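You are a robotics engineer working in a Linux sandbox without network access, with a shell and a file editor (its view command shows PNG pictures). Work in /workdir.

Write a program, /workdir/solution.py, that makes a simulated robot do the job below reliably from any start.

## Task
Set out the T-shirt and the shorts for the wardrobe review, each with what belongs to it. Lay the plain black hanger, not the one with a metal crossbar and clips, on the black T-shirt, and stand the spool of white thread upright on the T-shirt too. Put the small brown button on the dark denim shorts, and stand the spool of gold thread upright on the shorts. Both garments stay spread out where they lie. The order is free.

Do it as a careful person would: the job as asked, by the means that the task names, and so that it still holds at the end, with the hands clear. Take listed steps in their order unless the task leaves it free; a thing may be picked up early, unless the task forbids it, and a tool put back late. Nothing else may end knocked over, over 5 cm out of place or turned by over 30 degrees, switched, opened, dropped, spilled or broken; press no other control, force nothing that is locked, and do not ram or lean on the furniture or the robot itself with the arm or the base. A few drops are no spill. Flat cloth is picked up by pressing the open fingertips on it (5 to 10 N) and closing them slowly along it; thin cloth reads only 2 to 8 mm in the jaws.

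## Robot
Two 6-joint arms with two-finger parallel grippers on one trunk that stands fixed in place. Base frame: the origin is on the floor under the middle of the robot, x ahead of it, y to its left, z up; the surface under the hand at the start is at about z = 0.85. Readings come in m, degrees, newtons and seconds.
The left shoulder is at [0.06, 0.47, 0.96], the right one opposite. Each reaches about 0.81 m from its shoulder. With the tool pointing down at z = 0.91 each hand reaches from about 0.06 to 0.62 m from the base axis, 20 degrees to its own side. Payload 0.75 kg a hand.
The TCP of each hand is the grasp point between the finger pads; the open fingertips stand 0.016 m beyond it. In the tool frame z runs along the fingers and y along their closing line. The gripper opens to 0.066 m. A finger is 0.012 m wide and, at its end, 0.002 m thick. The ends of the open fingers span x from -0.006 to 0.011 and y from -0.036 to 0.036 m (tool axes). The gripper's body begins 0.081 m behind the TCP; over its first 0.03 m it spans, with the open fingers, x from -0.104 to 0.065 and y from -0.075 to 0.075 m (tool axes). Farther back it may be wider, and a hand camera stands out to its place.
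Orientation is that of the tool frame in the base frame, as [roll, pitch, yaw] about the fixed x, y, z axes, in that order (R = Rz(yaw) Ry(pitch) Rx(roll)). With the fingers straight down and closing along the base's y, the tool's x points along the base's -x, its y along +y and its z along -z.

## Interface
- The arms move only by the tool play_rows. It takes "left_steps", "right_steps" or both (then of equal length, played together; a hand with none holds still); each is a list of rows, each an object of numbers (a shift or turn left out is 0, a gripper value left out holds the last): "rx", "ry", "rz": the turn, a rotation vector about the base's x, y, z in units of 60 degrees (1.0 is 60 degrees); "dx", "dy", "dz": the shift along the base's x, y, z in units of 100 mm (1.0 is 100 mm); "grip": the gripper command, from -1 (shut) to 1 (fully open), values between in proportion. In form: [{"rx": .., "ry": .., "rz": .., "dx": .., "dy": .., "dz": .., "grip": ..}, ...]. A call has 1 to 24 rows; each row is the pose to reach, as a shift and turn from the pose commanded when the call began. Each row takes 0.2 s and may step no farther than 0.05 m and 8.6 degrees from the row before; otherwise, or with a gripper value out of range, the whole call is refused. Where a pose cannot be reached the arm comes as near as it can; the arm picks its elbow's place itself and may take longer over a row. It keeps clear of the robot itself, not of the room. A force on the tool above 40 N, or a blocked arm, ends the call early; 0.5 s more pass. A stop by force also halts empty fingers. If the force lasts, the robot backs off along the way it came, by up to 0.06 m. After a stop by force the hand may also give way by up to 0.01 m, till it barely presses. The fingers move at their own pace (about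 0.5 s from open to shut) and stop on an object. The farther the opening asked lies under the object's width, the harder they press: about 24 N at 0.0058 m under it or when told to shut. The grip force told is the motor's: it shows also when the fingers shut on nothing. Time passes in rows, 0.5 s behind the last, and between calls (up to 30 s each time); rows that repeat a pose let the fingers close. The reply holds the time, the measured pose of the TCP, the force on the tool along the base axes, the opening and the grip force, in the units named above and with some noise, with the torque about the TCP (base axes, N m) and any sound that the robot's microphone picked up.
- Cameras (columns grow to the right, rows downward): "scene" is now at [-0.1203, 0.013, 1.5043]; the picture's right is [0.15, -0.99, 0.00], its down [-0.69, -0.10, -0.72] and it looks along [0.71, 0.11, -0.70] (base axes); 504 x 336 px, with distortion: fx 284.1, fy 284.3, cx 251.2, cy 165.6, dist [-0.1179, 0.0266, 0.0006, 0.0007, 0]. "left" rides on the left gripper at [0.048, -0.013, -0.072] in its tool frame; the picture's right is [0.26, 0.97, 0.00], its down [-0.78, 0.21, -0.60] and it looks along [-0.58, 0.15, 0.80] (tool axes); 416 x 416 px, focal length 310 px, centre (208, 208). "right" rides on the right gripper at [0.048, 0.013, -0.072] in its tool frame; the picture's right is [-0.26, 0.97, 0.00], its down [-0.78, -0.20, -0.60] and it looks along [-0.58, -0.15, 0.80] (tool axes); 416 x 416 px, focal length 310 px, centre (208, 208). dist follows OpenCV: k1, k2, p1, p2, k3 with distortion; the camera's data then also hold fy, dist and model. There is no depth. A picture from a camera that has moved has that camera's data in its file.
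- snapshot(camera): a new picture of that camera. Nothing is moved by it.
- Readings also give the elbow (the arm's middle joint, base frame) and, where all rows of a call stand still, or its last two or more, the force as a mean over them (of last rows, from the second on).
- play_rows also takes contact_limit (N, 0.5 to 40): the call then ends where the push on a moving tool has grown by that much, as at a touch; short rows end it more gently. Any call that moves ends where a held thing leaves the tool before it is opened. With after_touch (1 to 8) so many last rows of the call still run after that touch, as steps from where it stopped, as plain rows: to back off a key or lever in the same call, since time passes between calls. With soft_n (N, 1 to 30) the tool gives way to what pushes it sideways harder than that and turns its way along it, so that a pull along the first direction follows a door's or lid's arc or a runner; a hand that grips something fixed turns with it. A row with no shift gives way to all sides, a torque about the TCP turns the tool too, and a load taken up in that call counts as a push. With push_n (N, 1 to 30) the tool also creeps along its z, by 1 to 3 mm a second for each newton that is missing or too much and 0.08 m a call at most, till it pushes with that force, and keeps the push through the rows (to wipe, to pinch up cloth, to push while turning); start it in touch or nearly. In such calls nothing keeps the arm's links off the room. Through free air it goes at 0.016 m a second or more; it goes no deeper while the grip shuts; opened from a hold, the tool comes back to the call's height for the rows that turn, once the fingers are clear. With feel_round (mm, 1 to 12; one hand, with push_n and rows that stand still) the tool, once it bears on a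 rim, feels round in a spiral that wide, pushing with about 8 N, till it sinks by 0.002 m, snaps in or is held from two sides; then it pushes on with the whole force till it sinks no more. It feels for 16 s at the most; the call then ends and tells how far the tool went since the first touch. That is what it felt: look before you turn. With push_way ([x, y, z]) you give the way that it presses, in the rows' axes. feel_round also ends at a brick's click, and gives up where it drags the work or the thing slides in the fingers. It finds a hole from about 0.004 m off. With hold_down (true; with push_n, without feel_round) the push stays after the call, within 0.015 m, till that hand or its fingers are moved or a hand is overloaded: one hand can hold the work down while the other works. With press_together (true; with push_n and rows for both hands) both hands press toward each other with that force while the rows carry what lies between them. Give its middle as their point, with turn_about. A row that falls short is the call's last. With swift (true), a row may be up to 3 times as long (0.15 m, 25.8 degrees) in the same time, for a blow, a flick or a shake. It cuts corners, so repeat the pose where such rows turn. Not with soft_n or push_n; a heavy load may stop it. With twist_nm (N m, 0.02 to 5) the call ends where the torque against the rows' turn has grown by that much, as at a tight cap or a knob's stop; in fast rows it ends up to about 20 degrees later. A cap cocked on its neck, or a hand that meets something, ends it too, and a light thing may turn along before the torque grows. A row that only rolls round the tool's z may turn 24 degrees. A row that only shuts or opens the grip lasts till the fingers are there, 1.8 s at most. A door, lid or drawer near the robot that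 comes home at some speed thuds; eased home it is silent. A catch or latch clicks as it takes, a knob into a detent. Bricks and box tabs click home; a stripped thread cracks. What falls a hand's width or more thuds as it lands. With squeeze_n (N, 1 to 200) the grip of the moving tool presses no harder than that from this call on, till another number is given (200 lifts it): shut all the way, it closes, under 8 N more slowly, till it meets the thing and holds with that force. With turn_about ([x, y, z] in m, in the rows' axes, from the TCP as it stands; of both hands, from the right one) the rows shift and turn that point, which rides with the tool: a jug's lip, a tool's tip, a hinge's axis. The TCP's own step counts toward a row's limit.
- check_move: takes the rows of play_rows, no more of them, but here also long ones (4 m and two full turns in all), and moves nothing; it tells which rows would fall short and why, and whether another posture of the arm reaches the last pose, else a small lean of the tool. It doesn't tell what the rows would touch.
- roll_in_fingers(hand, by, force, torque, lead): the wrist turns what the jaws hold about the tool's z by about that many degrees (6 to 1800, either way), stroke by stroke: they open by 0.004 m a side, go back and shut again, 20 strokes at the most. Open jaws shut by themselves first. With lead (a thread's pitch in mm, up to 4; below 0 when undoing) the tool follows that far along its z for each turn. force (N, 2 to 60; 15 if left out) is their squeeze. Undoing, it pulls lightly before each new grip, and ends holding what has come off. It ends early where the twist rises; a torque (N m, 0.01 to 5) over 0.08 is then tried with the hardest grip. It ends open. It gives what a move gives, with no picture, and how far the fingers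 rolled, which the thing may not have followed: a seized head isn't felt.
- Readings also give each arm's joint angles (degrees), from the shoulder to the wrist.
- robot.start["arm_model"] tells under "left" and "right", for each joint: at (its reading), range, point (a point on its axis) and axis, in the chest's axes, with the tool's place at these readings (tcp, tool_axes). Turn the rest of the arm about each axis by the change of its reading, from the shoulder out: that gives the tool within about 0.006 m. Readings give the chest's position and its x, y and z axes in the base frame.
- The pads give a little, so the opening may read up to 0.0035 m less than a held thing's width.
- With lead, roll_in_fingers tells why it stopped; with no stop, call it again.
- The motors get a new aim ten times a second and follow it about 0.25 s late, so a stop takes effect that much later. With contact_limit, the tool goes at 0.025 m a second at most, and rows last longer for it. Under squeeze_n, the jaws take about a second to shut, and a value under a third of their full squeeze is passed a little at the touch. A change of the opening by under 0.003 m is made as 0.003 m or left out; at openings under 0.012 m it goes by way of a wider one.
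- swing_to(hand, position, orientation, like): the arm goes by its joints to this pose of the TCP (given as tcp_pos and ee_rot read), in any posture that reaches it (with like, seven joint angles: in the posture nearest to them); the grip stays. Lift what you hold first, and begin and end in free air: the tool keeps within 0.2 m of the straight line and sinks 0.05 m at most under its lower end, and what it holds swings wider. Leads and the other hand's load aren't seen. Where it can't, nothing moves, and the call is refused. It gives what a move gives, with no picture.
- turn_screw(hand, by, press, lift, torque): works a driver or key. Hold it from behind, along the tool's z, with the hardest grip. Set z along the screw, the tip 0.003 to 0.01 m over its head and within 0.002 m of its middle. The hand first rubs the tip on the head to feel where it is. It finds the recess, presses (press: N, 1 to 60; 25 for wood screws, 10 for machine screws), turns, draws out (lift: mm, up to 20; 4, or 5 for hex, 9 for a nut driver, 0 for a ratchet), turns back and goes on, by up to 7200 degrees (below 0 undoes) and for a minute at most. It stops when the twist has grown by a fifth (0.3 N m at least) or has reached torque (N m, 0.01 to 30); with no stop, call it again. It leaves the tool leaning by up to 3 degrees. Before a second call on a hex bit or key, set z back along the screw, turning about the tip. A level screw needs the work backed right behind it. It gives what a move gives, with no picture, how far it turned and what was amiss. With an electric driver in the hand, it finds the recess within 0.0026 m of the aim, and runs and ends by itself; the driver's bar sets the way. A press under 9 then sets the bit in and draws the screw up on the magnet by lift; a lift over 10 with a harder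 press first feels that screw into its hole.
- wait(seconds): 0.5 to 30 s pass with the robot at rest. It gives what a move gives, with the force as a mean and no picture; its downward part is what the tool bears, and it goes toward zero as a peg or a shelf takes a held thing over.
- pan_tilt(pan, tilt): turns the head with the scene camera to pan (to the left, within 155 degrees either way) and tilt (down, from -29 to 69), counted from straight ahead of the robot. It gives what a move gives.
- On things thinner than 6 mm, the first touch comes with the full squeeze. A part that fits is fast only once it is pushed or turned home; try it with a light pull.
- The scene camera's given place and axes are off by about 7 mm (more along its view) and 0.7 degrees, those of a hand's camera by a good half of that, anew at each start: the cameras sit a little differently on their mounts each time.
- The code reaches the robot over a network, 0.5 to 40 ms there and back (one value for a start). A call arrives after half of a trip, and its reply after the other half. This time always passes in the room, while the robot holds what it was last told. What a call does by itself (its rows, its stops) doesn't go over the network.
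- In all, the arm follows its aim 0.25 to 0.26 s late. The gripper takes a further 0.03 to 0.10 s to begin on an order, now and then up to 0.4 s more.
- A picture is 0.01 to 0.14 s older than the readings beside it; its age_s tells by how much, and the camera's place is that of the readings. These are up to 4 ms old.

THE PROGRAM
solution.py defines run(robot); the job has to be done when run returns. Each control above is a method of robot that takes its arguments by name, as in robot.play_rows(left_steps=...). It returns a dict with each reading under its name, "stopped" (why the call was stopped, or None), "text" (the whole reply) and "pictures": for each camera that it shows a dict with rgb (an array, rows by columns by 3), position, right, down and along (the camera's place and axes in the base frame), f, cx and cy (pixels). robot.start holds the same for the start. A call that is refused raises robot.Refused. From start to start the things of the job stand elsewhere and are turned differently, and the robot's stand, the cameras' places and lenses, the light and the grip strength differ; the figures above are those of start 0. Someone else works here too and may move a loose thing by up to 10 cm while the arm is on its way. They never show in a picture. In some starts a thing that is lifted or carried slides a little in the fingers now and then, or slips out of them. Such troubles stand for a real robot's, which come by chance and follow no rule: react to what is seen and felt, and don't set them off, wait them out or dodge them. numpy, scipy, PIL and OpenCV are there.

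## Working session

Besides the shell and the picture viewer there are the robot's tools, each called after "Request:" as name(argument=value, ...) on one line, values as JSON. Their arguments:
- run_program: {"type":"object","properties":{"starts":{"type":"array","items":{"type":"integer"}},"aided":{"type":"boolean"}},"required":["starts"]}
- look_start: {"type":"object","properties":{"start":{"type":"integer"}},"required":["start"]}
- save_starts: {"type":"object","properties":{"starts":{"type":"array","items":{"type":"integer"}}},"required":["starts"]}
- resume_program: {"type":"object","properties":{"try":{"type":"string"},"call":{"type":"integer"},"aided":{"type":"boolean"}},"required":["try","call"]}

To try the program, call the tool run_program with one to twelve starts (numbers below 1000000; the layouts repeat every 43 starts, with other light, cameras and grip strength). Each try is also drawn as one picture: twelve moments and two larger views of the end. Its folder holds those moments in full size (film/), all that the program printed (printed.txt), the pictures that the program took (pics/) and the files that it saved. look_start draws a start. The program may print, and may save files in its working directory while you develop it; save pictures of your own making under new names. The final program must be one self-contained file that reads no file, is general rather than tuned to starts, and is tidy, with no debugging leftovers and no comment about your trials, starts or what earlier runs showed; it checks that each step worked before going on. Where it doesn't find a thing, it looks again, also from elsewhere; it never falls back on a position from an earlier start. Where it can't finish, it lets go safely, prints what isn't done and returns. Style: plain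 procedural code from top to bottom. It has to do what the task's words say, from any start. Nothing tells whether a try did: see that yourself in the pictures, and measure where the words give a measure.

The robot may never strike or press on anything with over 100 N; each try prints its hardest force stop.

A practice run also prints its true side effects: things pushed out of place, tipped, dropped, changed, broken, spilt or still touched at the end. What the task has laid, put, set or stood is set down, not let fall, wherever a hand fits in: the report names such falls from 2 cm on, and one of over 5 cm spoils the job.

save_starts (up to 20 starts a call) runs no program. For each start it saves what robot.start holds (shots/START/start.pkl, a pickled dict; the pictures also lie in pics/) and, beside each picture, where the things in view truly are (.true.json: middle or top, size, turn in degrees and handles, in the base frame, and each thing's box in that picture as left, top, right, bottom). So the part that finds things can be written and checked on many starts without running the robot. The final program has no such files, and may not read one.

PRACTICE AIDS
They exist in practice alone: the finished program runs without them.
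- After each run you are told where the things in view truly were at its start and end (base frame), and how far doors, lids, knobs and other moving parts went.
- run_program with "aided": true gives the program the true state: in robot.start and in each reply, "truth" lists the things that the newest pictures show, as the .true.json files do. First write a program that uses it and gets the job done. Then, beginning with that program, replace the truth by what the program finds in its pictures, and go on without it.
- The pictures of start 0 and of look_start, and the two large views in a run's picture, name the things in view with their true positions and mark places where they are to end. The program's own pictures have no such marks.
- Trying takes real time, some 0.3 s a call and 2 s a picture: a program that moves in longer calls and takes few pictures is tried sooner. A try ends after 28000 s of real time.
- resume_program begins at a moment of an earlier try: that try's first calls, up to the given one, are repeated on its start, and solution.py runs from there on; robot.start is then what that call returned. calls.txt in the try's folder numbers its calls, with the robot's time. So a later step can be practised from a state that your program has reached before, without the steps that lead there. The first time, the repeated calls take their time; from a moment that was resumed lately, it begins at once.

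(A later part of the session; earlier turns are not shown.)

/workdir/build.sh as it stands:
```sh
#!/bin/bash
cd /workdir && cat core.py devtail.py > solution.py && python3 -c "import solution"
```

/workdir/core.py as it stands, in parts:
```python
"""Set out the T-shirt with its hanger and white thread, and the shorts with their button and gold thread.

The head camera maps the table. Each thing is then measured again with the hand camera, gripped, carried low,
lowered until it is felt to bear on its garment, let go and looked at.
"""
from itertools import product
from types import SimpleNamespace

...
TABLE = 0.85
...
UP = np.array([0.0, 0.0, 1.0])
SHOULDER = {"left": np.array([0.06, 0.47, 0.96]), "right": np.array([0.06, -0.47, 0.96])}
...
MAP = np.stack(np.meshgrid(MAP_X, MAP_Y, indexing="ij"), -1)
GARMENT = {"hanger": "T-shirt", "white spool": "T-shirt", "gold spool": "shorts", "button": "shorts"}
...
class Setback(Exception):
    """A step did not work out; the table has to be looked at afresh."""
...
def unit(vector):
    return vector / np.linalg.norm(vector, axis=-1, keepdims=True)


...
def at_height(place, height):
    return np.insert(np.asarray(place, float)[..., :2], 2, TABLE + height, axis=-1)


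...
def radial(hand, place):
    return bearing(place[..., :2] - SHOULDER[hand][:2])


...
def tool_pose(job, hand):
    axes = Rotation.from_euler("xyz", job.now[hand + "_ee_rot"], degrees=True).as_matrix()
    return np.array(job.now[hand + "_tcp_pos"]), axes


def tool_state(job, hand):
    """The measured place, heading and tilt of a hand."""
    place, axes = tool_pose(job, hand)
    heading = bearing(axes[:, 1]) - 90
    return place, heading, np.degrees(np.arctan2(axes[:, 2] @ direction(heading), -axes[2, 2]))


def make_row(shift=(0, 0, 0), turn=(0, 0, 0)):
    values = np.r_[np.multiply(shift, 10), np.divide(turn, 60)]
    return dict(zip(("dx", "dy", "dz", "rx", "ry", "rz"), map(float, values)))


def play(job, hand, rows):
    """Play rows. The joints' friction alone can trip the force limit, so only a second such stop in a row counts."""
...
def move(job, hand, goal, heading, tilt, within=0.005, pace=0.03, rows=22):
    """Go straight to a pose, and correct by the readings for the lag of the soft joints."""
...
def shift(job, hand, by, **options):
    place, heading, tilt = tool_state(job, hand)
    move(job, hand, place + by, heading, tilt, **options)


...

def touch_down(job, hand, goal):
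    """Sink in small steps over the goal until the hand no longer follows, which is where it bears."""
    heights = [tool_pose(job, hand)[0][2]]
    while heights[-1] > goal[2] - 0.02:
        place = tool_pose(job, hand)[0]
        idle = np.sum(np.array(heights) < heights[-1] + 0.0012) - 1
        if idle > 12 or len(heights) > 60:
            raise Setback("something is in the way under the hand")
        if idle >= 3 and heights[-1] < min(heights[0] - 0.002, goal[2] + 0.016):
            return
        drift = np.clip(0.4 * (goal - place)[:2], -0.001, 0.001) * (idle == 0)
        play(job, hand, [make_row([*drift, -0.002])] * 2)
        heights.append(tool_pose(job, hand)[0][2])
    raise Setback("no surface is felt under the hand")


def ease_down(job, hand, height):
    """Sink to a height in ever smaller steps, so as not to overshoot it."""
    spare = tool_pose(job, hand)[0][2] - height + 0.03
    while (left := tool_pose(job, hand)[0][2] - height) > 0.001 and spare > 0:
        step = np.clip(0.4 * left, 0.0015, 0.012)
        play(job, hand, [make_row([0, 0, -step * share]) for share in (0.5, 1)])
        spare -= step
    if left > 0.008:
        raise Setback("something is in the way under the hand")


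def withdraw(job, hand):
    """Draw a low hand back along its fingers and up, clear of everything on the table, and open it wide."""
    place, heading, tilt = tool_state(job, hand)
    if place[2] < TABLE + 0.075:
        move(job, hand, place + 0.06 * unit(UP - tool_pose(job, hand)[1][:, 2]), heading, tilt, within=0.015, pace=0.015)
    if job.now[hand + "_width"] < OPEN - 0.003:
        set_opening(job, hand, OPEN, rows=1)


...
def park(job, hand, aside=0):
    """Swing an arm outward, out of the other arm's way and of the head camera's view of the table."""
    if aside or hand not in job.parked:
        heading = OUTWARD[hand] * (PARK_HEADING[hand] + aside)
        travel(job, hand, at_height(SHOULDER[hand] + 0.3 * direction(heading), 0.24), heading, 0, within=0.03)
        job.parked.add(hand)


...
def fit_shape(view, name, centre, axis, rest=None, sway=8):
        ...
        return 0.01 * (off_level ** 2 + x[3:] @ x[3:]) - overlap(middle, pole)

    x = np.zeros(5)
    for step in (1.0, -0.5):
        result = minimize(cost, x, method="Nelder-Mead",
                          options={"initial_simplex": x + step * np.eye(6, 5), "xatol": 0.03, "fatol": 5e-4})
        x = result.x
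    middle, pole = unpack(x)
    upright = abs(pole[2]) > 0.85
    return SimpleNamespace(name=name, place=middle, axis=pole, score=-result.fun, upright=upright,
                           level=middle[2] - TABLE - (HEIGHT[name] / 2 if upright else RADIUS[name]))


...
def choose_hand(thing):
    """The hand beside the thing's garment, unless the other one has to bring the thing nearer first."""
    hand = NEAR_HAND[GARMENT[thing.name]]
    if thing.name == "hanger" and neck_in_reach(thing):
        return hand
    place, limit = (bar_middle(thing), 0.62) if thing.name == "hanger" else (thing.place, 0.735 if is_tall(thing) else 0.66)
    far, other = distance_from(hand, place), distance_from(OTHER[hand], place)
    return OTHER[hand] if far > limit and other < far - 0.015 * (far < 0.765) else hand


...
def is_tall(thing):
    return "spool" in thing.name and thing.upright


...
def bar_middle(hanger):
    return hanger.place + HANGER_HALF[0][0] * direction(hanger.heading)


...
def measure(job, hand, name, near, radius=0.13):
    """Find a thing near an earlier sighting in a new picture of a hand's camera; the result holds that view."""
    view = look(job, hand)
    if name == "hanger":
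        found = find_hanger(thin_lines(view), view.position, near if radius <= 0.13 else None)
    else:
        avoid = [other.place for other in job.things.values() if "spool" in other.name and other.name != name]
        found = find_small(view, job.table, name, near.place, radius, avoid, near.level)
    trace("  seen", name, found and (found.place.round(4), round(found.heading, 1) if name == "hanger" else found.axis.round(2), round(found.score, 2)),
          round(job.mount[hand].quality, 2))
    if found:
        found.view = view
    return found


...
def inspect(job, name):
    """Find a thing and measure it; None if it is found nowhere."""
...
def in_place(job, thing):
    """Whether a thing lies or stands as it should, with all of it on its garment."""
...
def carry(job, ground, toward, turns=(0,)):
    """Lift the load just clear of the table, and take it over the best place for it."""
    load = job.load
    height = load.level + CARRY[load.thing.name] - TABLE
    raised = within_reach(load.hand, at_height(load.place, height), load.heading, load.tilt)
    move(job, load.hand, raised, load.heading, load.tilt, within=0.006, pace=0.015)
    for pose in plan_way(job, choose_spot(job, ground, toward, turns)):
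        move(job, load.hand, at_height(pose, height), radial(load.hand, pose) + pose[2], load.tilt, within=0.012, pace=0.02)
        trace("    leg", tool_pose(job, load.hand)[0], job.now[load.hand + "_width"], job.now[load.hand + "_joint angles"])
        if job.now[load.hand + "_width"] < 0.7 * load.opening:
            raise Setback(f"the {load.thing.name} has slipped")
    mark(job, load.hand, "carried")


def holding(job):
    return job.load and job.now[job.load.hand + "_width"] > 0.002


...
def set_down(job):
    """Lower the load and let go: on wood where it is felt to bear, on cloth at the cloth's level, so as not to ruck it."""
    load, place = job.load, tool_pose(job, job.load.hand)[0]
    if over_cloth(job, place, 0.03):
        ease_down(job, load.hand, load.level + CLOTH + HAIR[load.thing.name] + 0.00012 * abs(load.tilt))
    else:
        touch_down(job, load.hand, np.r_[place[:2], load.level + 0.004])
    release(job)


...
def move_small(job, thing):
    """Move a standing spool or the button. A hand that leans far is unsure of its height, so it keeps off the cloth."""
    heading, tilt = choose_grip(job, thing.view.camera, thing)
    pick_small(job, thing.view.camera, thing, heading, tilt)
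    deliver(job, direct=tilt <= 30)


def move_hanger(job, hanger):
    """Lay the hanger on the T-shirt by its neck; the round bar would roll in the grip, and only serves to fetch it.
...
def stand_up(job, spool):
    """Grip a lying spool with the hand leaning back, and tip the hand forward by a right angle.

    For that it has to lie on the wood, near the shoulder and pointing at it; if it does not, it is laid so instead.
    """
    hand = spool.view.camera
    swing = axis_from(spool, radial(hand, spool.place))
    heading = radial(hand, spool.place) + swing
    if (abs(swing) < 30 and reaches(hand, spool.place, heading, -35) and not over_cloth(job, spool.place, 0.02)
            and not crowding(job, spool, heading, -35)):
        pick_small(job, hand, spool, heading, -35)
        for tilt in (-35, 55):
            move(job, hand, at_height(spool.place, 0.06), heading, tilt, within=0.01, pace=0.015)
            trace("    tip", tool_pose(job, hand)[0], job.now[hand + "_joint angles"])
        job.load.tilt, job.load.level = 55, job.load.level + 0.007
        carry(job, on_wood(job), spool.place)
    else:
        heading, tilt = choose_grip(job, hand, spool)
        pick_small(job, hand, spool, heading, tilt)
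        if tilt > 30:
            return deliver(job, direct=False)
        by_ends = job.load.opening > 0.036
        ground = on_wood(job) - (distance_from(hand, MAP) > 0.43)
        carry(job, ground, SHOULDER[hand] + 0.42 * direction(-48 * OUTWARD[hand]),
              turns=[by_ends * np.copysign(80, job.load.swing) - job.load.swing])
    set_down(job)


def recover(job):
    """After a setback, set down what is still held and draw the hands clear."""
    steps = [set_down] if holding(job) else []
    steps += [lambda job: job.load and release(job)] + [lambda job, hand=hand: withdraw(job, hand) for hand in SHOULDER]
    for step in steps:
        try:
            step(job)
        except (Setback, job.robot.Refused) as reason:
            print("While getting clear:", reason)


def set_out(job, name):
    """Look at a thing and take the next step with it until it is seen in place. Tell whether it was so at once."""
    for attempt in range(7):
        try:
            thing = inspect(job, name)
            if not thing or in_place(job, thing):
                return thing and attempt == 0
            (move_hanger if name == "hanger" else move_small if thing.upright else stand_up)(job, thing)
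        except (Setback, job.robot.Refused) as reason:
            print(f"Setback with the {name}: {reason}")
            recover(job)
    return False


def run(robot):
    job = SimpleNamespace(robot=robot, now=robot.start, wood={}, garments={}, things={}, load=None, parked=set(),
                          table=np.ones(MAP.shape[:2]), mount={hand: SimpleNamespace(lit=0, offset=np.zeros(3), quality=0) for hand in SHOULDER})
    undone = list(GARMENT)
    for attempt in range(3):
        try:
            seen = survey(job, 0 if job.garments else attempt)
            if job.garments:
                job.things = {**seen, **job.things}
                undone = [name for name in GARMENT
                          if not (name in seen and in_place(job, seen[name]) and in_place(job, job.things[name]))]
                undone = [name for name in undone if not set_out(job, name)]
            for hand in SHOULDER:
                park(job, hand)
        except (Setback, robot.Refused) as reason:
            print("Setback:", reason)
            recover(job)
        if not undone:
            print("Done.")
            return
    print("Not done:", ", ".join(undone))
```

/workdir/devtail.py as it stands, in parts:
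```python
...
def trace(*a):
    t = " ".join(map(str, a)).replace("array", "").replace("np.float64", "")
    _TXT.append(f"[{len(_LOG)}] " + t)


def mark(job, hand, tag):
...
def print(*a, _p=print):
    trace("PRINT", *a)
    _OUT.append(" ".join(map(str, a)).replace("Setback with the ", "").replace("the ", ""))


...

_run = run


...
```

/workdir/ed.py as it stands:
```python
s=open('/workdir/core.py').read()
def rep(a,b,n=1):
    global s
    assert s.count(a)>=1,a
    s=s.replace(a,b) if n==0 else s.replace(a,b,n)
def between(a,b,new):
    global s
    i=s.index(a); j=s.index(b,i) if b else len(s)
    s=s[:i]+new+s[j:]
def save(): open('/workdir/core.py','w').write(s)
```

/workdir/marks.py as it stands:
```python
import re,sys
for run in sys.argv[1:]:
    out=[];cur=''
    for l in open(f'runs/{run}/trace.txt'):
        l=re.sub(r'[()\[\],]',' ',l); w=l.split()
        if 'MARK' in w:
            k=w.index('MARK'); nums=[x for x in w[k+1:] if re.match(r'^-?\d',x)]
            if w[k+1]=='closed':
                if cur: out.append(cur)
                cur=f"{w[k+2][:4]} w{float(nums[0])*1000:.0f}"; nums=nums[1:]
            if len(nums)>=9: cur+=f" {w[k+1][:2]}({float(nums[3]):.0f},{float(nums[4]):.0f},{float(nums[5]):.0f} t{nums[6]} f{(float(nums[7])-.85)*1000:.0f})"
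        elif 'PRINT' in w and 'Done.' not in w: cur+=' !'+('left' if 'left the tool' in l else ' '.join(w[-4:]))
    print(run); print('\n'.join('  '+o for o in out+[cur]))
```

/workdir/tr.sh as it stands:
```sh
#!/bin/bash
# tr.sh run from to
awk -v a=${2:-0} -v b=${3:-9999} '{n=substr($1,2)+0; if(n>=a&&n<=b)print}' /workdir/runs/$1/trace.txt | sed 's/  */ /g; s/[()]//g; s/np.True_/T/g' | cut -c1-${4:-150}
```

```bash
cd /workdir && cp core.py tmp/core_v4.py && python3 - <<'E'
from ed import *
import ed,re
between('def touch_down','def ease_down','''def touch_down(job, hand, goal):
    """Sink in small steps over the goal until the hand no longer follows, which is where it bears.

    Friction stalls the arm too, so the higher above the goal, the longer a stall has to last to count.
    """
    step, heights = 0.002, [tool_pose(job, hand)[0][2]]
    while heights[-1] > goal[2] - 0.02:
        place = tool_pose(job, hand)[0]
        stalled = np.sum(np.array(heights) < place[2] + 0.6 * step) - 1
        if stalled > 14 or len(heights) > 70:
            raise Setback("something is in the way under the hand")
        if place[2] < heights[0] - step and stalled >= max(3, 2 + (place[2] - goal[2]) / step):
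            return
        drift = np.clip(0.4 * (goal - place)[:2], -0.001, 0.001) * (stalled == 0)
        play(job, hand, [make_row([*drift, -step])] * 2)
        heights.append(tool_pose(job, hand)[0][2])
    raise Setback("no surface is felt under the hand")


''')
rep('np.r_[place[:2], load.level + 0.004]','np.r_[place[:2], load.level]')
rep('job.load.level + 0.007','job.load.level + 0.012')
rep('upright = abs(pole[2]) > 0.85','upright = name == "button" or abs(pole[2]) > 0.85')
# hooks out
rep('''    trace("  seen", name, found and (found.place.round(4), round(found.heading, 1) if name == "hanger" else found.axis.round(2), round(found.score, 2)),
          round(job.mount[hand].quality, 2))
''','')
ed.s=re.sub(r'^ *(trace|mark)\(.*\n','',ed.s,flags=re.M)
between('def set_out','','''def set_out(job, name):
    """Look at a thing and take the next step with it until it is seen in place. Tell whether it was so at once."""
    for attempt in range(10):
        try:
            thing = inspect(job, name)
            if not thing:
                print(f"The {name} is not found.")
                return False
            if in_place(job, thing):
                return attempt == 0
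            if name == "hanger":
                move_hanger(job, thing)
            elif thing.upright:
                move_small(job, thing)
            else:
                stand_up(job, thing)
        except (Setback, job.robot.Refused) as reason:
            print(f"Setback with the {name}: {reason}")
            recover(job)
    return False


def disturbed(before, after):
    """The garments that no longer cover the table where they did."""
    return [name for name, garment in before.items() if np.mean(after[name].inside[garment.inside > 0.03] > 0) < 0.9]


def run(robot):
    """Go over the things in rounds, until a round finds all of them in place without having to touch one."""
    job = SimpleNamespace(
        robot=robot, now=robot.start, wood={}, table=np.ones(MAP.shape[:2]), cloth=None, garments={}, things={},
        load=None, parked=set(),
        mount={hand: SimpleNamespace(lit=0, offset=np.zeros(3), quality=0) for hand in SHOULDER})
    undone, spread = list(GARMENT), {}
    for attempt in range(4):
        try:
            seen = survey(job, 0 if job.garments else attempt)
            if job.garments:
                spread, job.things = spread or job.garments, {**seen, **job.things}
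                doubtful = [name for name in GARMENT
                            if not (name in seen and in_place(job, seen[name]) and in_place(job, job.things[name]))]
                undone = [name for name in doubtful if not set_out(job, name)]
            for hand in SHOULDER:
                park(job, hand)
        except (Setback, robot.Refused) as reason:
            print("Setback:", reason)
            recover(job)
        if not undone:
            break
    faults = [f"the {name} is not seen to be on the {GARMENT[name]}" for name in undone]
    faults += [f"the {name} did not stay spread out" for name in disturbed(spread, job.garments)]
    print("Not done: " + "; ".join(faults) + "." if faults else "Done.")
''')
between('"""Set out','from itertools','''"""Set out the T-shirt with its hanger and white thread, and the shorts with their button and gold thread.

The head camera maps the table. Each thing is then measured again with a hand's camera, gripped, carried low, set down
on its garment and looked at. A thing that stands too far off is first brought nearer and set down on the bare wood.
Headings and tilts are in degrees; a level is a height above the table.
"""
''')
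save()
s=open('devtail.py').read()
if '_measure' not in s:
    s=s.replace('_run = run\n','''_measure, _close_on, _carry, _release, _survey = measure, close_on, carry, release, survey


def measure(job, hand, name, *a, **k):
    found = _measure(job, hand, name, *a, **k)
    trace("  seen", name, found and (found.place.round(4), round(found.heading, 1) if name == "hanger" else found.axis.round(2), round(found.score, 2)),
          round(job.mount[hand].quality, 2))
    return found


def close_on(job, hand, thing, part):
    _close_on(job, hand, thing, part)
    mark(job, hand, f"closed {thing.name} {job.load.opening}")


def carry(job, *a, **k):
    _carry(job, *a, **k)
    mark(job, job.load.hand, "carried")


def release(job):
    if holding(job):
        mark(job, job.load.hand, "release")
    _release(job)


def survey(job, *a):
    things = _survey(job, *a)
    trace("survey", {k: (v.place.round(3), round(v.score, 2), bool(v.upright)) for k, v in things.items()})
    return things


_run = run
''').replace('''.replace("the ", ""))''','''.replace("the ", "")[:70].replace("stopped in row", "row"))''')
    open('devtail.py','w').write(s)
E
./build.sh; grep -n "trace\|mark(" core.py; awk 'length>120{print FILENAME": "FNR": "length}' core.py; python3 -m pyflakes core.py 2>&1 | head
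```

```text
core.py: 247: 121
core.py: 640: 124
core.py: 896: 124
core.py: 918: 123
python3.13: No module named pyflakes
```

```bash
cd /workdir && python3 - <<'E'
from ed import *
rep('''    """Look at a thing and take the next step with it until it is seen in place. Tell whether it was so at once."""
    for attempt in range(10):''','''    """Look at a thing and take the next step with it, until it is seen in place. Tell whether it came to that."""
    for _ in range(10):''')
rep('''                return attempt == 0
            if name == "hanger":''','''                return True
            job.handled = True
            if name == "hanger":''')
rep('''        load=None, parked=set(),
''','''        load=None, parked=set(), handled=False,
''')
rep('''    for attempt in range(4):
        try:
''','''    for attempt in range(4):
        job.handled = False
        try:
''')
rep('''        if not undone:
            break''','''        if not undone and not job.handled:
            break''')
rep('''        move(job, hand, place + 0.06 * unit(UP - tool_pose(job, hand)[1][:, 2]), heading, tilt, within=0.015, pace=0.015)
''','''        shift(job, hand, 0.06 * unit(UP - tool_pose(job, hand)[1][:, 2]), within=0.015, pace=0.015)
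''')
rep('''    place, heading, tilt = tool_state(job, hand)
    if place[2] < TABLE + 0.075:''','''    if tool_pose(job, hand)[0][2] < TABLE + 0.075:''')
rep('''    place, limit = (bar_middle(thing), 0.62) if thing.name == "hanger" else (thing.place, 0.735 if is_tall(thing) else 0.66)
''','''    place = bar_middle(thing) if thing.name == "hanger" else thing.place
    limit = 0.62 if thing.name == "hanger" else 0.735 if is_tall(thing) else 0.66
''')
rep('''        move(job, load.hand, at_height(pose, height), radial(load.hand, pose) + pose[2], load.tilt, within=0.012, pace=0.02)
''','''        heading = radial(load.hand, pose) + pose[2]
        move(job, load.hand, at_height(pose, height), heading, load.tilt, within=0.012, pace=0.02)
''')
rep('''    """Lower the load and let go: on wood where it is felt to bear, on cloth at the cloth's level, so as not to ruck it."""''',
'''    """Lower the load and let go: on wood where it is felt to bear, on cloth at its level, as pressing would ruck it."""''')
between('def recover','def set_out','''def recover(job):
    """After a setback, set down what is still held and draw the hands clear."""
    with suppress(Setback, job.robot.Refused):
        if holding(job):
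            set_down(job)
    with suppress(Setback, job.robot.Refused):
        if job.load:
            release(job)
    for hand in SHOULDER:
        with suppress(Setback, job.robot.Refused):
            withdraw(job, hand)


''')
rep('from itertools import product','from contextlib import suppress\nfrom itertools import product')
save()
E
./build.sh; awk 'length>120{print FILENAME": "FNR": "length}' core.py
cat > exp3.py <<'E'

_plain_survey = survey
def survey(job, *a):
    _plain_survey(job, *a)
    return {}
E
cat core.py devtail.py exp3.py > solution.py
```

```text
(no output)
```

Request:
run_program(starts=[98], aided=true)

```text
start 98: the program ran to its end; ended at 695 s after 478 calls; force stops 1, the hardest at 40 N; side effects: none; picture: runs/027_start98/film.png
truly, at the start (base frame, m): T-shirt hanger middle [0.466, 0.04, 0.854], turned -90.0 degrees; black T-shirt middle [0.548, -0.42, 0.852], its own corners (two of the hem, then the upper outer ends) [[0.26, -0.185, 0.852], [0.26, -0.655, 0.852], [0.728, -0.73, 0.851], [0.728, -0.111, 0.851]], the middle of its top edge [0.812, -0.42, 0.852], 100% lying open; thread spool middle [0.621, 0.005, 0.871], turned 21.0 degrees; denim shorts middle [0.649, 0.4, 0.853], its own corners (two of the hem, then the upper outer ends) [[0.463, 0.663, 0.852], [0.463, 0.137, 0.852], [0.837, 0.201, 0.855], [0.837, 0.598, 0.859]], the middle of its top edge [0.837, 0.4, 0.852], 100% lying open; gold topstitching thread middle [0.242, 0.541, 0.871], turned -168.0 degrees
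truly, at the end (base frame, m): T-shirt hanger middle [0.599, -0.429, 0.858], turned -146.0 degrees; black T-shirt middle [0.548, -0.42, 0.852], its own corners (two of the hem, then the upper outer ends) [[0.26, -0.185, 0.852], [0.26, -0.655, 0.852], [0.728, -0.73, 0.851], [0.728, -0.111, 0.851]], the middle of its top edge [0.812, -0.42, 0.852], 100% lying open; thread spool middle [0.429, -0.295, 0.875], turned -7.0 degrees; button middle [0.594, 0.321, 0.857], turned 96.0 degrees; denim shorts middle [0.649, 0.4, 0.853], its own corners (two of the hem, then the upper outer ends) [[0.463, 0.663, 0.852], [0.463, 0.137, 0.852], [0.837, 0.2, 0.853], [0.837, 0.599, 0.857]], the middle of its top edge [0.837, 0.4, 0.852], 100% lying open; gold topstitching thread middle [0.609, 0.512, 0.876], turned -173.0 degrees
truly, parts that move: handwheel turns from 0 (shut) to 360 (open) degrees: -0 at the start, -0 to -0 on the way, -0 at the end
white spool: white spool is not seen where it was x1 | Done. x1
```

```bash
cd /workdir && python3 marks.py 027_start98 | cut -c1-160;  ./tr.sh 027_start98 0 9999 90 | grep "seen" | awk '{k=$3$4; if($0~/None/){n[k]++} else {if(n[k])print k,"None x"n[k]; n[k]=0; print}}' | head -36
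```

```text
027_start98
  hang w5 cl(109,-12,-15 t90 f0) ca(103,-40,-15 t90 f38) re(104,-41,-16 t90 f0)
  hang w15 cl(4,8,-15 t91 f-3) ca(12,8,-14 t91 f32) re(12,8,-14 t90 f9) !seen where it was
  whit w24 cl(-8,-1,-5 t1 f0) ca(-5,7,-6 t1 f25) re(-5,7,-6 t0 f0)
  whit w22 cl(-6,5,-15 t0 f0) ca(-4,6,-16 t0 f29) re(-4,5,-16 t3 f0)
  whit w25 cl(-0,-6,-5 t1 f1) ca(-3,-3,-5 t1 f32) re(-2,-4,-5 t2 f9)
  gold w24 cl(-2,3,-8 t1 f0) ca(-3,0,-7 t1 f28) re(-3,-0,-7 t1 f10)
  butt w20 cl(-3,3,-14 t1 f0) ca(-5,2,-15 t1 f25) re(-5,1,-14 t1 f9)
[31] seen hanger [0.4708, 0.0297, 0.8539], 357.5, 0.97 0.98
[36] seen hanger [0.475 , 0.0446, 0.8525], 361.6, 0.96 1.0
[38] seen hanger [0.4709, 0.0545, 0.8525], 362.0, 1.0 1.0
[104] seen hanger [0.4233, 0.0134, 0.8554], 705.5, 0.97 1.0
[107] seen hanger [0.4175, 0.01 , 0.8554], 705.7, 1.0 1.0
[119] seen hanger [0.4138, 0.0076, 0.8568], 705.5, 0.74 1.0
[151] seen hanger [ 0.6062, -0.4336, 0.8565], 665.9, 0.97 1.0
[166] seen white spool [0.2442, 0.5443, 0.8767], [ 0.02, -0.04, 1. ], 0.96 0.98
[168] seen white spool [0.2494, 0.5445, 0.8731], [-0.25, -0.15, 0.96], 0.9 0.98
[170] PRINT Setback with the white spool: the white spool is not seen where it was
whitespool None x1
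[173] seen white spool [0.2821, 0.4943, 0.8722], [-0.34, 0.06, 0.94], 0.88 0.98
[176] seen white spool [0.2842, 0.499 , 0.8702], [-0.29, -0.14, 0.95], 0.87 0.98
[178] seen white spool [0.284 , 0.5003, 0.8702], [-0.3 , -0.19, 0.93], 0.84 0.98
[216] seen white spool [0.3018, 0.2433, 0.8439], [ 0.55, 0.69, -0.47], 0.81 1.0
whitespool None x2
[237] seen white spool [0.5532, 0.6991, 0.8599], [ 0.04, 1. , -0.03], 0.88 0.98
whitespool None x1
[241] seen white spool [0.3004, 0.1178, 0.8518], [-0.82, 0.56, 0.1 ], 0.65 0.98
[245] seen white spool [0.2911, 0.2419, 0.8429], [-0.14, 0.84, -0.52], 0.78 1.0
whitespool None x3
[258] seen white spool [ 0.6206, -0.0028, 0.8714], [-0. , 0.03, 1. ], 0.91 0.98
[262] seen white spool [0.6189, 0.0142, 0.8785], [-0.05, 0.04, 1. ], 0.95 1.0
[268] seen white spool [ 6.238e-01, -4.000e-04, 8.725e-01], [-0. , -0.03, 1. ], 0.89 0.98
[270] seen white spool [6.237e-01, 3.000e-04, 8.738e-01], [-0.03, -0.04, 1. ], 0.9 0.98
[325] seen white spool [ 0.5135, -0.0914, 0.8779], [-0.07, 0. , 1. ], 0.96 1.0
[327] seen white spool [ 0.5113, -0.0883, 0.8742], [-0.07, 0.01, 1. ], 0.97 1.0
[330] seen white spool [ 0.5101, -0.0868, 0.8721], [-0.06, 0.02, 1. ], 0.97 1.0
[359] seen white spool [ 0.4354, -0.2978, 0.8833], [-0.06, 0.03, 1. ], 0.96 1.0
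goldspool None x1
[376] seen gold spool [0.559 , 0.701 , 0.8521], [ 0.4 , 0.82, -0.41], 0.74 0.98
goldspool None x1
[380] seen gold spool [0.2779, 0.1546, 0.8669], [-0.03, 0.04, 1. ], 0.88 0.98
[382] seen gold spool [0.2822, 0.1552, 0.8735], [-0.08, 0.04, 1. ], 0.89 0.98
[384] seen gold spool [0.2819, 0.156 , 0.8719], [-0.01, 0.01, 1. ], 0.91 0.98
[386] seen gold spool [0.2823, 0.156 , 0.8714], [-0.01, 0.01, 1. ], 0.94 0.98
```

```bash
cd /workdir && wc -l core.py && sed -n 1,420p core.py
```

```text
1080 core.py
"""Set out the T-shirt with its hanger and white thread, and the shorts with their button and gold thread.

The head camera maps the table. Each thing is then measured again with a hand's camera, gripped, carried low, set down
on its garment and looked at. A thing that stands too far off is first brought nearer and set down on the bare wood.
Headings and tilts are in degrees; a level is a height above the table.
"""
from contextlib import suppress
from itertools import product
from types import SimpleNamespace

import cv2
import numpy as np
from scipy.ndimage import binary_fill_holes, distance_transform_edt, map_coordinates
from scipy.optimize import minimize
from scipy.spatial.transform import Rotation

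TABLE = 0.85
CLOTH = 0.005
UP = np.array([0.0, 0.0, 1.0])

SHOULDER = {"left": np.array([0.06, 0.47, 0.96]), "right": np.array([0.06, -0.47, 0.96])}
OUTWARD = {"left": 1, "right": -1}
EASY_REACH, FULL_REACH = 0.575, 0.598
HAND_LENGTH = 0.2
PARK_HEADING = {"left": 45, "right": 70}
OTHER = {"left": "right", "right": "left"}
TIP = 0.016
OPEN = 0.066
CAMERA_PLACE = {hand: np.array([0.0484, -0.0128 * side, -0.0723]) for hand, side in OUTWARD.items()}

CELL = 0.004
MAP_X, MAP_Y = np.arange(0.14, 0.96, CELL), np.arange(-1.0, 0.8, CELL)
MAP = np.stack(np.meshgrid(MAP_X, MAP_Y, indexing="ij"), -1)

GARMENT = {"hanger": "T-shirt", "white spool": "T-shirt", "gold spool": "shorts", "button": "shorts"}
NEAR_HAND = {"T-shirt": "right", "shorts": "left"}
RADIUS = {"white spool": 0.013, "gold spool": 0.013, "button": 0.0105}
HEIGHT = {"white spool": 0.042, "gold spool": 0.042, "button": 0.004}
OPENINGS = {"neck": (0.012, 0.02), "bar": (0.003, 0.011), "white spool": (0.018, 0.03), "gold spool": (0.018, 0.03),
            "lying spool": (0.018, 0.05), "button": (0.0155, 0.025)}
CARRY = {"hanger": 0.038, "white spool": 0.028, "gold spool": 0.028, "button": 0.028}
HAIR = {"hanger": 0.007, "white spool": 0.003, "gold spool": 0.003, "button": 0.003}
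# Stacked cylinders, far end first: from and to along the axis, radius, and the colours that each may show.
PARTS = {
    "white spool": [(-0.021, -0.018, 0.013, "white"), (-0.018, 0.018, 0.0115, "white"),
                    (0.018, 0.021, 0.013, "white"), (0.021, 0.021, 0.0033, "any")],
    "gold spool": [(-0.021, -0.018, 0.013, "white gold"), (-0.018, 0.018, 0.0115, "gold"),
                   (0.018, 0.021, 0.013, "white"), (0.021, 0.021, 0.0033, "any")],
    "button": [(-0.002, 0.002, 0.0105, "brown")],
}
# The hanger's centre lines, from the flat block at its neck: x toward the hook, y along the bottom bar.
HANGER_HALF = [(-0.108, 0), (-0.108, 0.201), (-0.085, 0.2095), (-0.066, 0.192), (-0.028, 0.065), (-0.004, 0.03), (0, 0)]
HOOK_LINE = [(0.012, 0), (0.047, 0), (0.072, -0.018), (0.092, -0.02), (0.107, 0), (0.097, 0.02), (0.08, 0.024)]
BAR_RADIUS = 0.004


class Setback(Exception):
    """A step did not work out; the table has to be looked at afresh."""


# ---------------------------------------------------------------- geometry

def unit(vector):
    return vector / np.linalg.norm(vector, axis=-1, keepdims=True)


def wrap(angle):
    return (angle + 180) % 360 - 180


def ramp(value, low, high):
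    return np.clip((value - low) / (high - low), 0, 1)


def direction(heading):
    angle = np.radians(heading)
    return np.stack([np.cos(angle), np.sin(angle), np.zeros_like(angle)], -1)


def bearing(vector):
    return np.degrees(np.arctan2(vector[..., 1], vector[..., 0]))


def at_height(place, height):
    return np.insert(np.asarray(place, float)[..., :2], 2, TABLE + height, axis=-1)


def along_line(corners, spacing=0.006):
    corners = np.array(corners, float)
    return np.vstack([np.linspace(a, b, 1 + int(np.linalg.norm(b - a) / spacing), endpoint=False)
                      for a, b in zip(corners, corners[1:])] + [corners[-1:]])


def placed(points, place, heading):
    """Flat points given in a thing's own axes, in the table's axes; for one pose or for many."""
    ahead, left = direction(heading)[..., None, :2], direction(heading + 90)[..., None, :2]
    return np.asarray(place)[..., None, :2] + points[:, :1] * ahead + points[:, 1:2] * left


def gap(points, others):
    """For each flat point, the distance to the nearest of the others."""
    if not len(others):
        return np.full(points.shape[:-1], np.inf)
    return np.linalg.norm(points[..., None, :2] - others[:, :2], axis=-1).min(-1)


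def read_map(values, points):
    """A map's values at flat points; -1 beyond its border."""
    return map_coordinates(values, np.moveaxis((points[..., :2] - MAP[0, 0]) / CELL, -1, 0), order=1, cval=-1.0)


HANGER_FRAME = np.vstack([along_line(HANGER_HALF), along_line(HANGER_HALF) * [1, -1], along_line(HOOK_LINE[:2])])
HANGER_SHAPE = np.vstack([HANGER_FRAME, along_line(HOOK_LINE[1:])])


def tool_axes(heading, tilt):
    """The fingers close level and across the heading; they point down, swung toward the heading by the tilt."""
    return Rotation.from_euler("yz", [180 - tilt, heading], degrees=True).as_matrix()


def radial(hand, place):
    return bearing(place[..., :2] - SHOULDER[hand][:2])


def distance_from(hand, place):
    return np.linalg.norm(place[..., :2] - SHOULDER[hand][:2], axis=-1)


def reaches(hand, place, heading, tilt, limit=EASY_REACH):
    fingers = np.sin(np.radians(tilt)) * direction(heading) - np.cos(np.radians(tilt)) * UP
    stretch = np.linalg.norm(place - HAND_LENGTH * fingers - SHOULDER[hand], axis=-1)
    return (stretch > 0.18) & (stretch < limit)


def within_reach(hand, place, heading, tilt, limit=EASY_REACH):
    """The place, drawn toward the shoulder as far as the arm needs it."""
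    while distance_from(hand, place) > 0.3 and not reaches(hand, place, heading, tilt, limit):
        place = place - 0.001 * direction(radial(hand, place))
    return place


# ---------------------------------------------------------------- moving

def tool_pose(job, hand):
    axes = Rotation.from_euler("xyz", job.now[hand + "_ee_rot"], degrees=True).as_matrix()
    return np.array(job.now[hand + "_tcp_pos"]), axes


def tool_state(job, hand):
    """The measured place, heading and tilt of a hand."""
    place, axes = tool_pose(job, hand)
    heading = bearing(axes[:, 1]) - 90
    return place, heading, np.degrees(np.arctan2(axes[:, 2] @ direction(heading), -axes[2, 2]))


def make_row(shift=(0, 0, 0), turn=(0, 0, 0)):
    values = np.r_[np.multiply(shift, 10), np.divide(turn, 60)]
    return dict(zip(("dx", "dy", "dz", "rx", "ry", "rz"), map(float, values)))


def play(job, hand, rows):
    """Play rows. The joints' friction alone can trip the force limit, so only a second such stop in a row counts."""
    again = job.now.get("stopped")
    job.now = job.robot.play_rows(**{hand + "_steps": rows})
    job.parked.discard(hand)
    if job.now["stopped"] and (again or "force" not in job.now["stopped"]):
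        raise Setback(job.now["stopped"])
    return not job.now["stopped"]


def move(job, hand, goal, heading, tilt, within=0.005, pace=0.03, rows=22):
    """Go straight to a pose, and correct by the readings for the lag of the soft joints."""
    swing = wrap(heading - radial(hand, goal))
    corrections = 0
    for _ in range(40):
        start, heading0, tilt0 = tool_state(job, hand)
        axes0 = tool_pose(job, hand)[1]
        swing0 = wrap(heading0 - radial(hand, start))
        distance = np.linalg.norm(goal - start)
        angle = abs(swing - swing0) + abs(tilt - tilt0) + abs(wrap(radial(hand, goal) - radial(hand, start)))
        if (distance < within and angle < 2.5) or corrections == 4:
            break
        count = int(np.ceil(max(distance / pace, angle / (180 * pace))))
        while True:
            shares = np.arange(1, count + 1) / count
            places = start + shares[:, None] * (goal - start)
            turns = Rotation.from_matrix([
                tool_axes(radial(hand, place) + swing0 + share * (swing - swing0), tilt0 + share * (tilt - tilt0))
                @ axes0.T for place, share in zip(places, shares)])
            if count == 1 or np.degrees((turns[1:] * turns[:-1].inv()).magnitude().max()) < 7:
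                break
            count += 2
        steps = [make_row(place - start, turn) for place, turn in zip(places, turns.as_rotvec(degrees=True))][:rows]
        play(job, hand, steps + steps[-1:])
        corrections += count <= rows
    if distance > 0.025:
        raise Setback(f"the {hand} hand does not get to its place")


def shift(job, hand, by, **options):
    place, heading, tilt = tool_state(job, hand)
    move(job, hand, place + by, heading, tilt, **options)


def set_opening(job, hand, width, rows=3):
    """Move the fingers evenly to an opening, and give the opening that they come to."""
    widths = np.linspace(job.now[hand + "_width"], width, rows + 1)[1:]
    grips = np.clip(2 * widths / OPEN - 1, -1, 1)
    while not play(job, hand, [{"grip": float(grip)} for grip in (*grips, grips[-1], grips[-1])]):
        pass
    return job.now[hand + "_width"]


def touch_down(job, hand, goal):
    """Sink in small steps over the goal until the hand no longer follows, which is where it bears.

    Friction stalls the arm too, so the higher above the goal, the longer a stall has to last to count.
    """
    step, heights = 0.002, [tool_pose(job, hand)[0][2]]
    while heights[-1] > goal[2] - 0.02:
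        place = tool_pose(job, hand)[0]
        stalled = np.sum(np.array(heights) < place[2] + 0.6 * step) - 1
        if stalled > 14 or len(heights) > 70:
            raise Setback("something is in the way under the hand")
        if place[2] < heights[0] - step and stalled >= max(3, 2 + (place[2] - goal[2]) / step):
            return
        drift = np.clip(0.4 * (goal - place)[:2], -0.001, 0.001) * (stalled == 0)
        play(job, hand, [make_row([*drift, -step])] * 2)
        heights.append(tool_pose(job, hand)[0][2])
    raise Setback("no surface is felt under the hand")


def ease_down(job, hand, height):
    """Sink to a height in ever smaller steps, so as not to overshoot it."""
    spare = tool_pose(job, hand)[0][2] - height + 0.03
    while (left := tool_pose(job, hand)[0][2] - height) > 0.001 and spare > 0:
        step = np.clip(0.4 * left, 0.0015, 0.012)
        play(job, hand, [make_row([0, 0, -step * share]) for share in (0.5, 1)])
        spare -= step
    if left > 0.008:
        raise Setback("something is in the way under the hand")


def withdraw(job, hand):
    """Draw a low hand back along its fingers and up, clear of everything on the table, and open it wide."""
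    if tool_pose(job, hand)[0][2] < TABLE + 0.075:
        shift(job, hand, 0.06 * unit(UP - tool_pose(job, hand)[1][:, 2]), within=0.015, pace=0.015)
    if job.now[hand + "_width"] < OPEN - 0.003:
        set_opening(job, hand, OPEN, rows=1)


def travel(job, hand, goal, heading, tilt, within=0.008):
    """Go to a pose over the table, rising first if the way there is long."""
    withdraw(job, hand)
    place, heading0, tilt0 = tool_state(job, hand)
    if place[2] < TABLE + 0.11 and np.linalg.norm((goal - place)[:2]) > 0.12:
        move(job, hand, within_reach(hand, at_height(place, 0.15), heading0, tilt0), heading0, tilt0, within=0.025)
    move(job, hand, within_reach(hand, goal, heading, tilt), heading, tilt, within=within)


def park(job, hand, aside=0):
    """Swing an arm outward, out of the other arm's way and of the head camera's view of the table."""
    if aside or hand not in job.parked:
        heading = OUTWARD[hand] * (PARK_HEADING[hand] + aside)
        travel(job, hand, at_height(SHOULDER[hand] + 0.3 * direction(heading), 0.24), heading, 0, within=0.03)
        job.parked.add(hand)


# ---------------------------------------------------------------- pictures

def project(view, points):
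    local = (points - view.position) @ view.axes.T
    depth = np.maximum(local[..., 2], 1e-3)
    x, y = np.clip(local[..., 0] / depth, -9, 9), np.clip(local[..., 1] / depth, -9, 9)
    k1, k2, p1, p2, k3 = view.dist
    r2 = np.minimum(x * x + y * y, 2.5)
    gain = 1 + r2 * (k1 + r2 * (k2 + r2 * k3))
    bent = [x * gain + 2 * p1 * x * y + p2 * (r2 + 2 * x * x), y * gain + p1 * (r2 + 2 * y * y) + 2 * p2 * x * y]
    return np.stack(bent, -1) * view.focal + view.centre


def to_level(view, pixels, height):
    """Where the rays through these pixels meet a level above the table."""
    flat = ((np.reshape(pixels, (-1, 1, 2)) - view.centre) / view.focal).astype(np.float32)
    flat = cv2.undistortPoints(flat, np.eye(3), view.dist).reshape(np.shape(pixels))
    rays = flat @ view.axes[:2] + view.axes[2]
    return view.position + rays * (TABLE + height - view.position[2]) / np.minimum(rays[..., 2:], -1e-3)


def from_above(view, image, zoom=1):
    """A picture's values laid out on the map of the table; NaN where it does not show the table."""
    pixels = cv2.resize(project(view, at_height(MAP, CLOTH)).astype(np.float32), None, fx=zoom, fy=zoom)
    image = np.where(view.hidden, np.nan, image).astype(np.float32)
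    return cv2.remap(image, pixels, None, cv2.INTER_LINEAR, borderValue=np.nan)


def finger_outline(side, width, length):
    """The edge of one finger as its camera sees it, in tool axes: flank, both corners of the tip, other flank."""
    near, far = np.array([0.0053, side * width / 2, TIP]), np.array([-0.0053, side * width / 2, TIP])
    return np.array([near + length * np.array([0.17, side * 0.54, -1]), near,
                     far, far + length * np.array([-0.45, side * 0.15, -1])])


def calibrate(job, hand, view, place, axes):
    """Find where the camera truly sits on the hand from the edges of the open fingers against a light ground."""
    mount = job.mount[hand]
    mount.lit = np.maximum(mount.lit, ramp(view.light, -0.9, -0.35).astype(np.float32))
    points, normals = [], []
    for side in (-1, 1):
        corners = finger_outline(side, job.now[hand + "_width"], 0.02) @ axes.T + place
        for a, b in zip(corners, corners[1:]):
            du, dv = unit(project(view, b) - project(view, a))
            points.append(np.linspace(a, b, 12)[1:-1])
            normals.append(np.tile([-side * dv, side * du], (10, 1)))
    points, normals = np.array(points), np.array(normals)

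    def contrast(offset, image, span):
        pixels = project(view, points - (offset @ axes.T)[..., None, None, :])
        outside, inside = (map_coordinates(image, np.moveaxis(pixels + step * normals, -1, 0)[::-1], order=1)
                           for step in (span, -span))
        return (outside - inside).mean(-1)

    ticks = np.arange(-0.012, 0.0121, 0.002)
    offsets = np.stack(np.meshgrid(ticks, ticks, 1.8 * ticks), -1).reshape(-1, 3) @ view.axes @ axes
    scores = contrast(offsets, cv2.GaussianBlur(mount.lit, (0, 0), 3), 5).mean(-1) - 150 * (offsets ** 2).sum(-1)
    offset = offsets[scores.argmax()]
    for blur in (2.5, 1.2):
        image = cv2.GaussianBlur(mount.lit, (0, 0), blur)
        offset = minimize(lambda o: -contrast(o, image, blur).mean(), offset, method="Nelder-Mead",
                          options={"initial_simplex": offset + 0.001 * np.eye(4, 3), "xatol": 3e-5}).x
    edges = contrast(offset, mount.lit, 3)
    if edges.mean() > max(mount.quality, 0.5) and min(edges[:3].max(), edges[3:].max()) > 0.6:
        mount.offset, mount.quality = offset, edges.mean()


def look(job, camera):
    """Take a picture, and sort its pixels by their colour as compared with the table's wood."""
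    picture = job.robot.snapshot(camera=camera)["pictures"][camera]
    view = SimpleNamespace(
        camera=camera, position=np.array(picture["position"], float),
        axes=np.array([picture["right"], picture["down"], picture["along"]], float),
        focal=np.array([picture["f"], picture.get("fy", picture["f"])]),
        centre=np.array([picture["cx"], picture["cy"]]), dist=np.array(picture.get("dist", np.zeros(5)), float))
    rgb = cv2.GaussianBlur(picture["rgb"].astype(np.float32), (0, 0), 0.7)
    r, g, b = np.moveaxis(np.log(rgb + 4), 2, 0)
    tones = np.dstack([r - g, g - b, (r + g + b) / 3])
    view.pixels = np.dstack(np.meshgrid(np.arange(r.shape[1]), np.arange(r.shape[0]))).astype(float)
    view.ground = to_level(view, view.pixels, 0)
    on_table = read_map(job.table, view.ground) > 0
    uncovered = camera != "scene" and read_map(job.cloth, view.ground) < -0.02
    brightest = np.percentile(tones[..., 2], 99)
    bare = on_table & (camera == "scene" or uncovered) & (tones[..., 2] > brightest - 0.6)
    if bare.mean() > 0.12 or camera not in job.wood:
        wood = job.wood[camera] = np.median(tones[bare if bare.any() else tones[..., 2] > brightest - 0.6], axis=0)
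    else:
        wood = np.r_[job.wood[camera][:2], brightest - 0.1]
    red, yellow, view.light = np.moveaxis(tones - wood, 2, 0)
    view.warm = warm = red + yellow
    view.colour = {
        "white": ramp(-warm, 0.05, 0.12) * ramp(view.light + 1.5 * warm + 0.45 * uncovered, -1.0, -0.8),
        "gold": ramp(warm, 0.06, 0.18) * ramp(yellow - red, -0.06, 0.02),
        "brown": (ramp(warm - 0.2 * np.maximum(view.light, -1.1), 0.15, 0.33) * ramp(yellow - red, 0.2, 0.1)
                  * ramp(-view.light, 0.2, 0.5)),
        "any": np.ones_like(warm)}
    hidden = np.zeros(warm.shape, np.uint8)
    if camera == "scene":
        for hand in SHOULDER:
            place, axes = tool_pose(job, hand)
            arm = along_line([SHOULDER[hand], job.now[hand + "_elbow"], place - HAND_LENGTH * axes[:, 2], place], 0.02)
            for point, (u, v) in zip(arm, project(view, arm)):
                depth = (point - view.position) @ view.axes[2]
                if depth > 0.1:
                    cv2.circle(hidden, (int(u), int(v)), int(0.05 * view.focal[0] / depth), 1, -1)
    else:
        place, axes = tool_pose(job, camera)
        view.position = place + axes @ CAMERA_PLACE[camera]
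        width = job.now[camera + "_width"]
        if width > OPEN - 0.003 and job.mount[camera].quality < 0.93:
            calibrate(job, camera, view, place, axes)
        view.position = view.position + axes @ job.mount[camera].offset
        for side in (-1, 1):
            corners = finger_outline(side, width, 0.07)
            corners = np.vstack([corners, corners[[3, 0]] + [0, side * 0.1, 0]])
            cv2.fillPoly(hidden, [project(view, corners @ axes.T + place).round().astype(np.int32)], 1)
        hidden = cv2.dilate(hidden, np.ones((5, 5), np.uint8))
        wall = cv2.morphologyEx((view.colour["white"] > 0.5).astype(np.uint8), cv2.MORPH_OPEN, np.ones((5, 171)))
        hidden |= cv2.dilate(wall, np.ones((15, 41), np.uint8)) | ~on_table
    view.hidden = hidden > 0
    return view


# ---------------------------------------------------------------- finding things

def colour_of(view, names):
    return np.minimum(sum(view.colour[name] for name in names.split()), 1) * ~view.hidden


def own_colour(view, name):
    return colour_of(view, " ".join({word for part in PARTS[name] for word in part[3].split()} - {"any"}))


def fit_shape(view, name, centre, axis, rest=None, sway=8):
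    """Fit a spool or button to the picture by its overlap with pixels of the right colours.

    The fit may move the axis by about `sway` degrees; `rest` is the height at which the middle is expected.
    """
    ray = centre - view.position
    distance = np.linalg.norm(ray)
    size = 2 * RADIUS[name] * view.focal[0] / (ray @ view.axes[2])
    zoom, side = 44 / size, 140 if name != "button" else 90
    corner = project(view, centre) - side / 2 / zoom
    warp = np.c_[zoom * np.eye(2), -zoom * corner]

    def cut_out(image):
        return cv2.warpAffine(image.astype(np.float32), warp, (side, side))

    shown, own = cut_out(~view.hidden), cut_out(own_colour(view, name))
    layers = np.stack([np.zeros_like(own)] + [cut_out(colour_of(view, part[3])) for part in PARTS[name]])
    rows, columns = np.indices(own.shape)
    across = unit(np.cross(ray, view.axes[1]))
```

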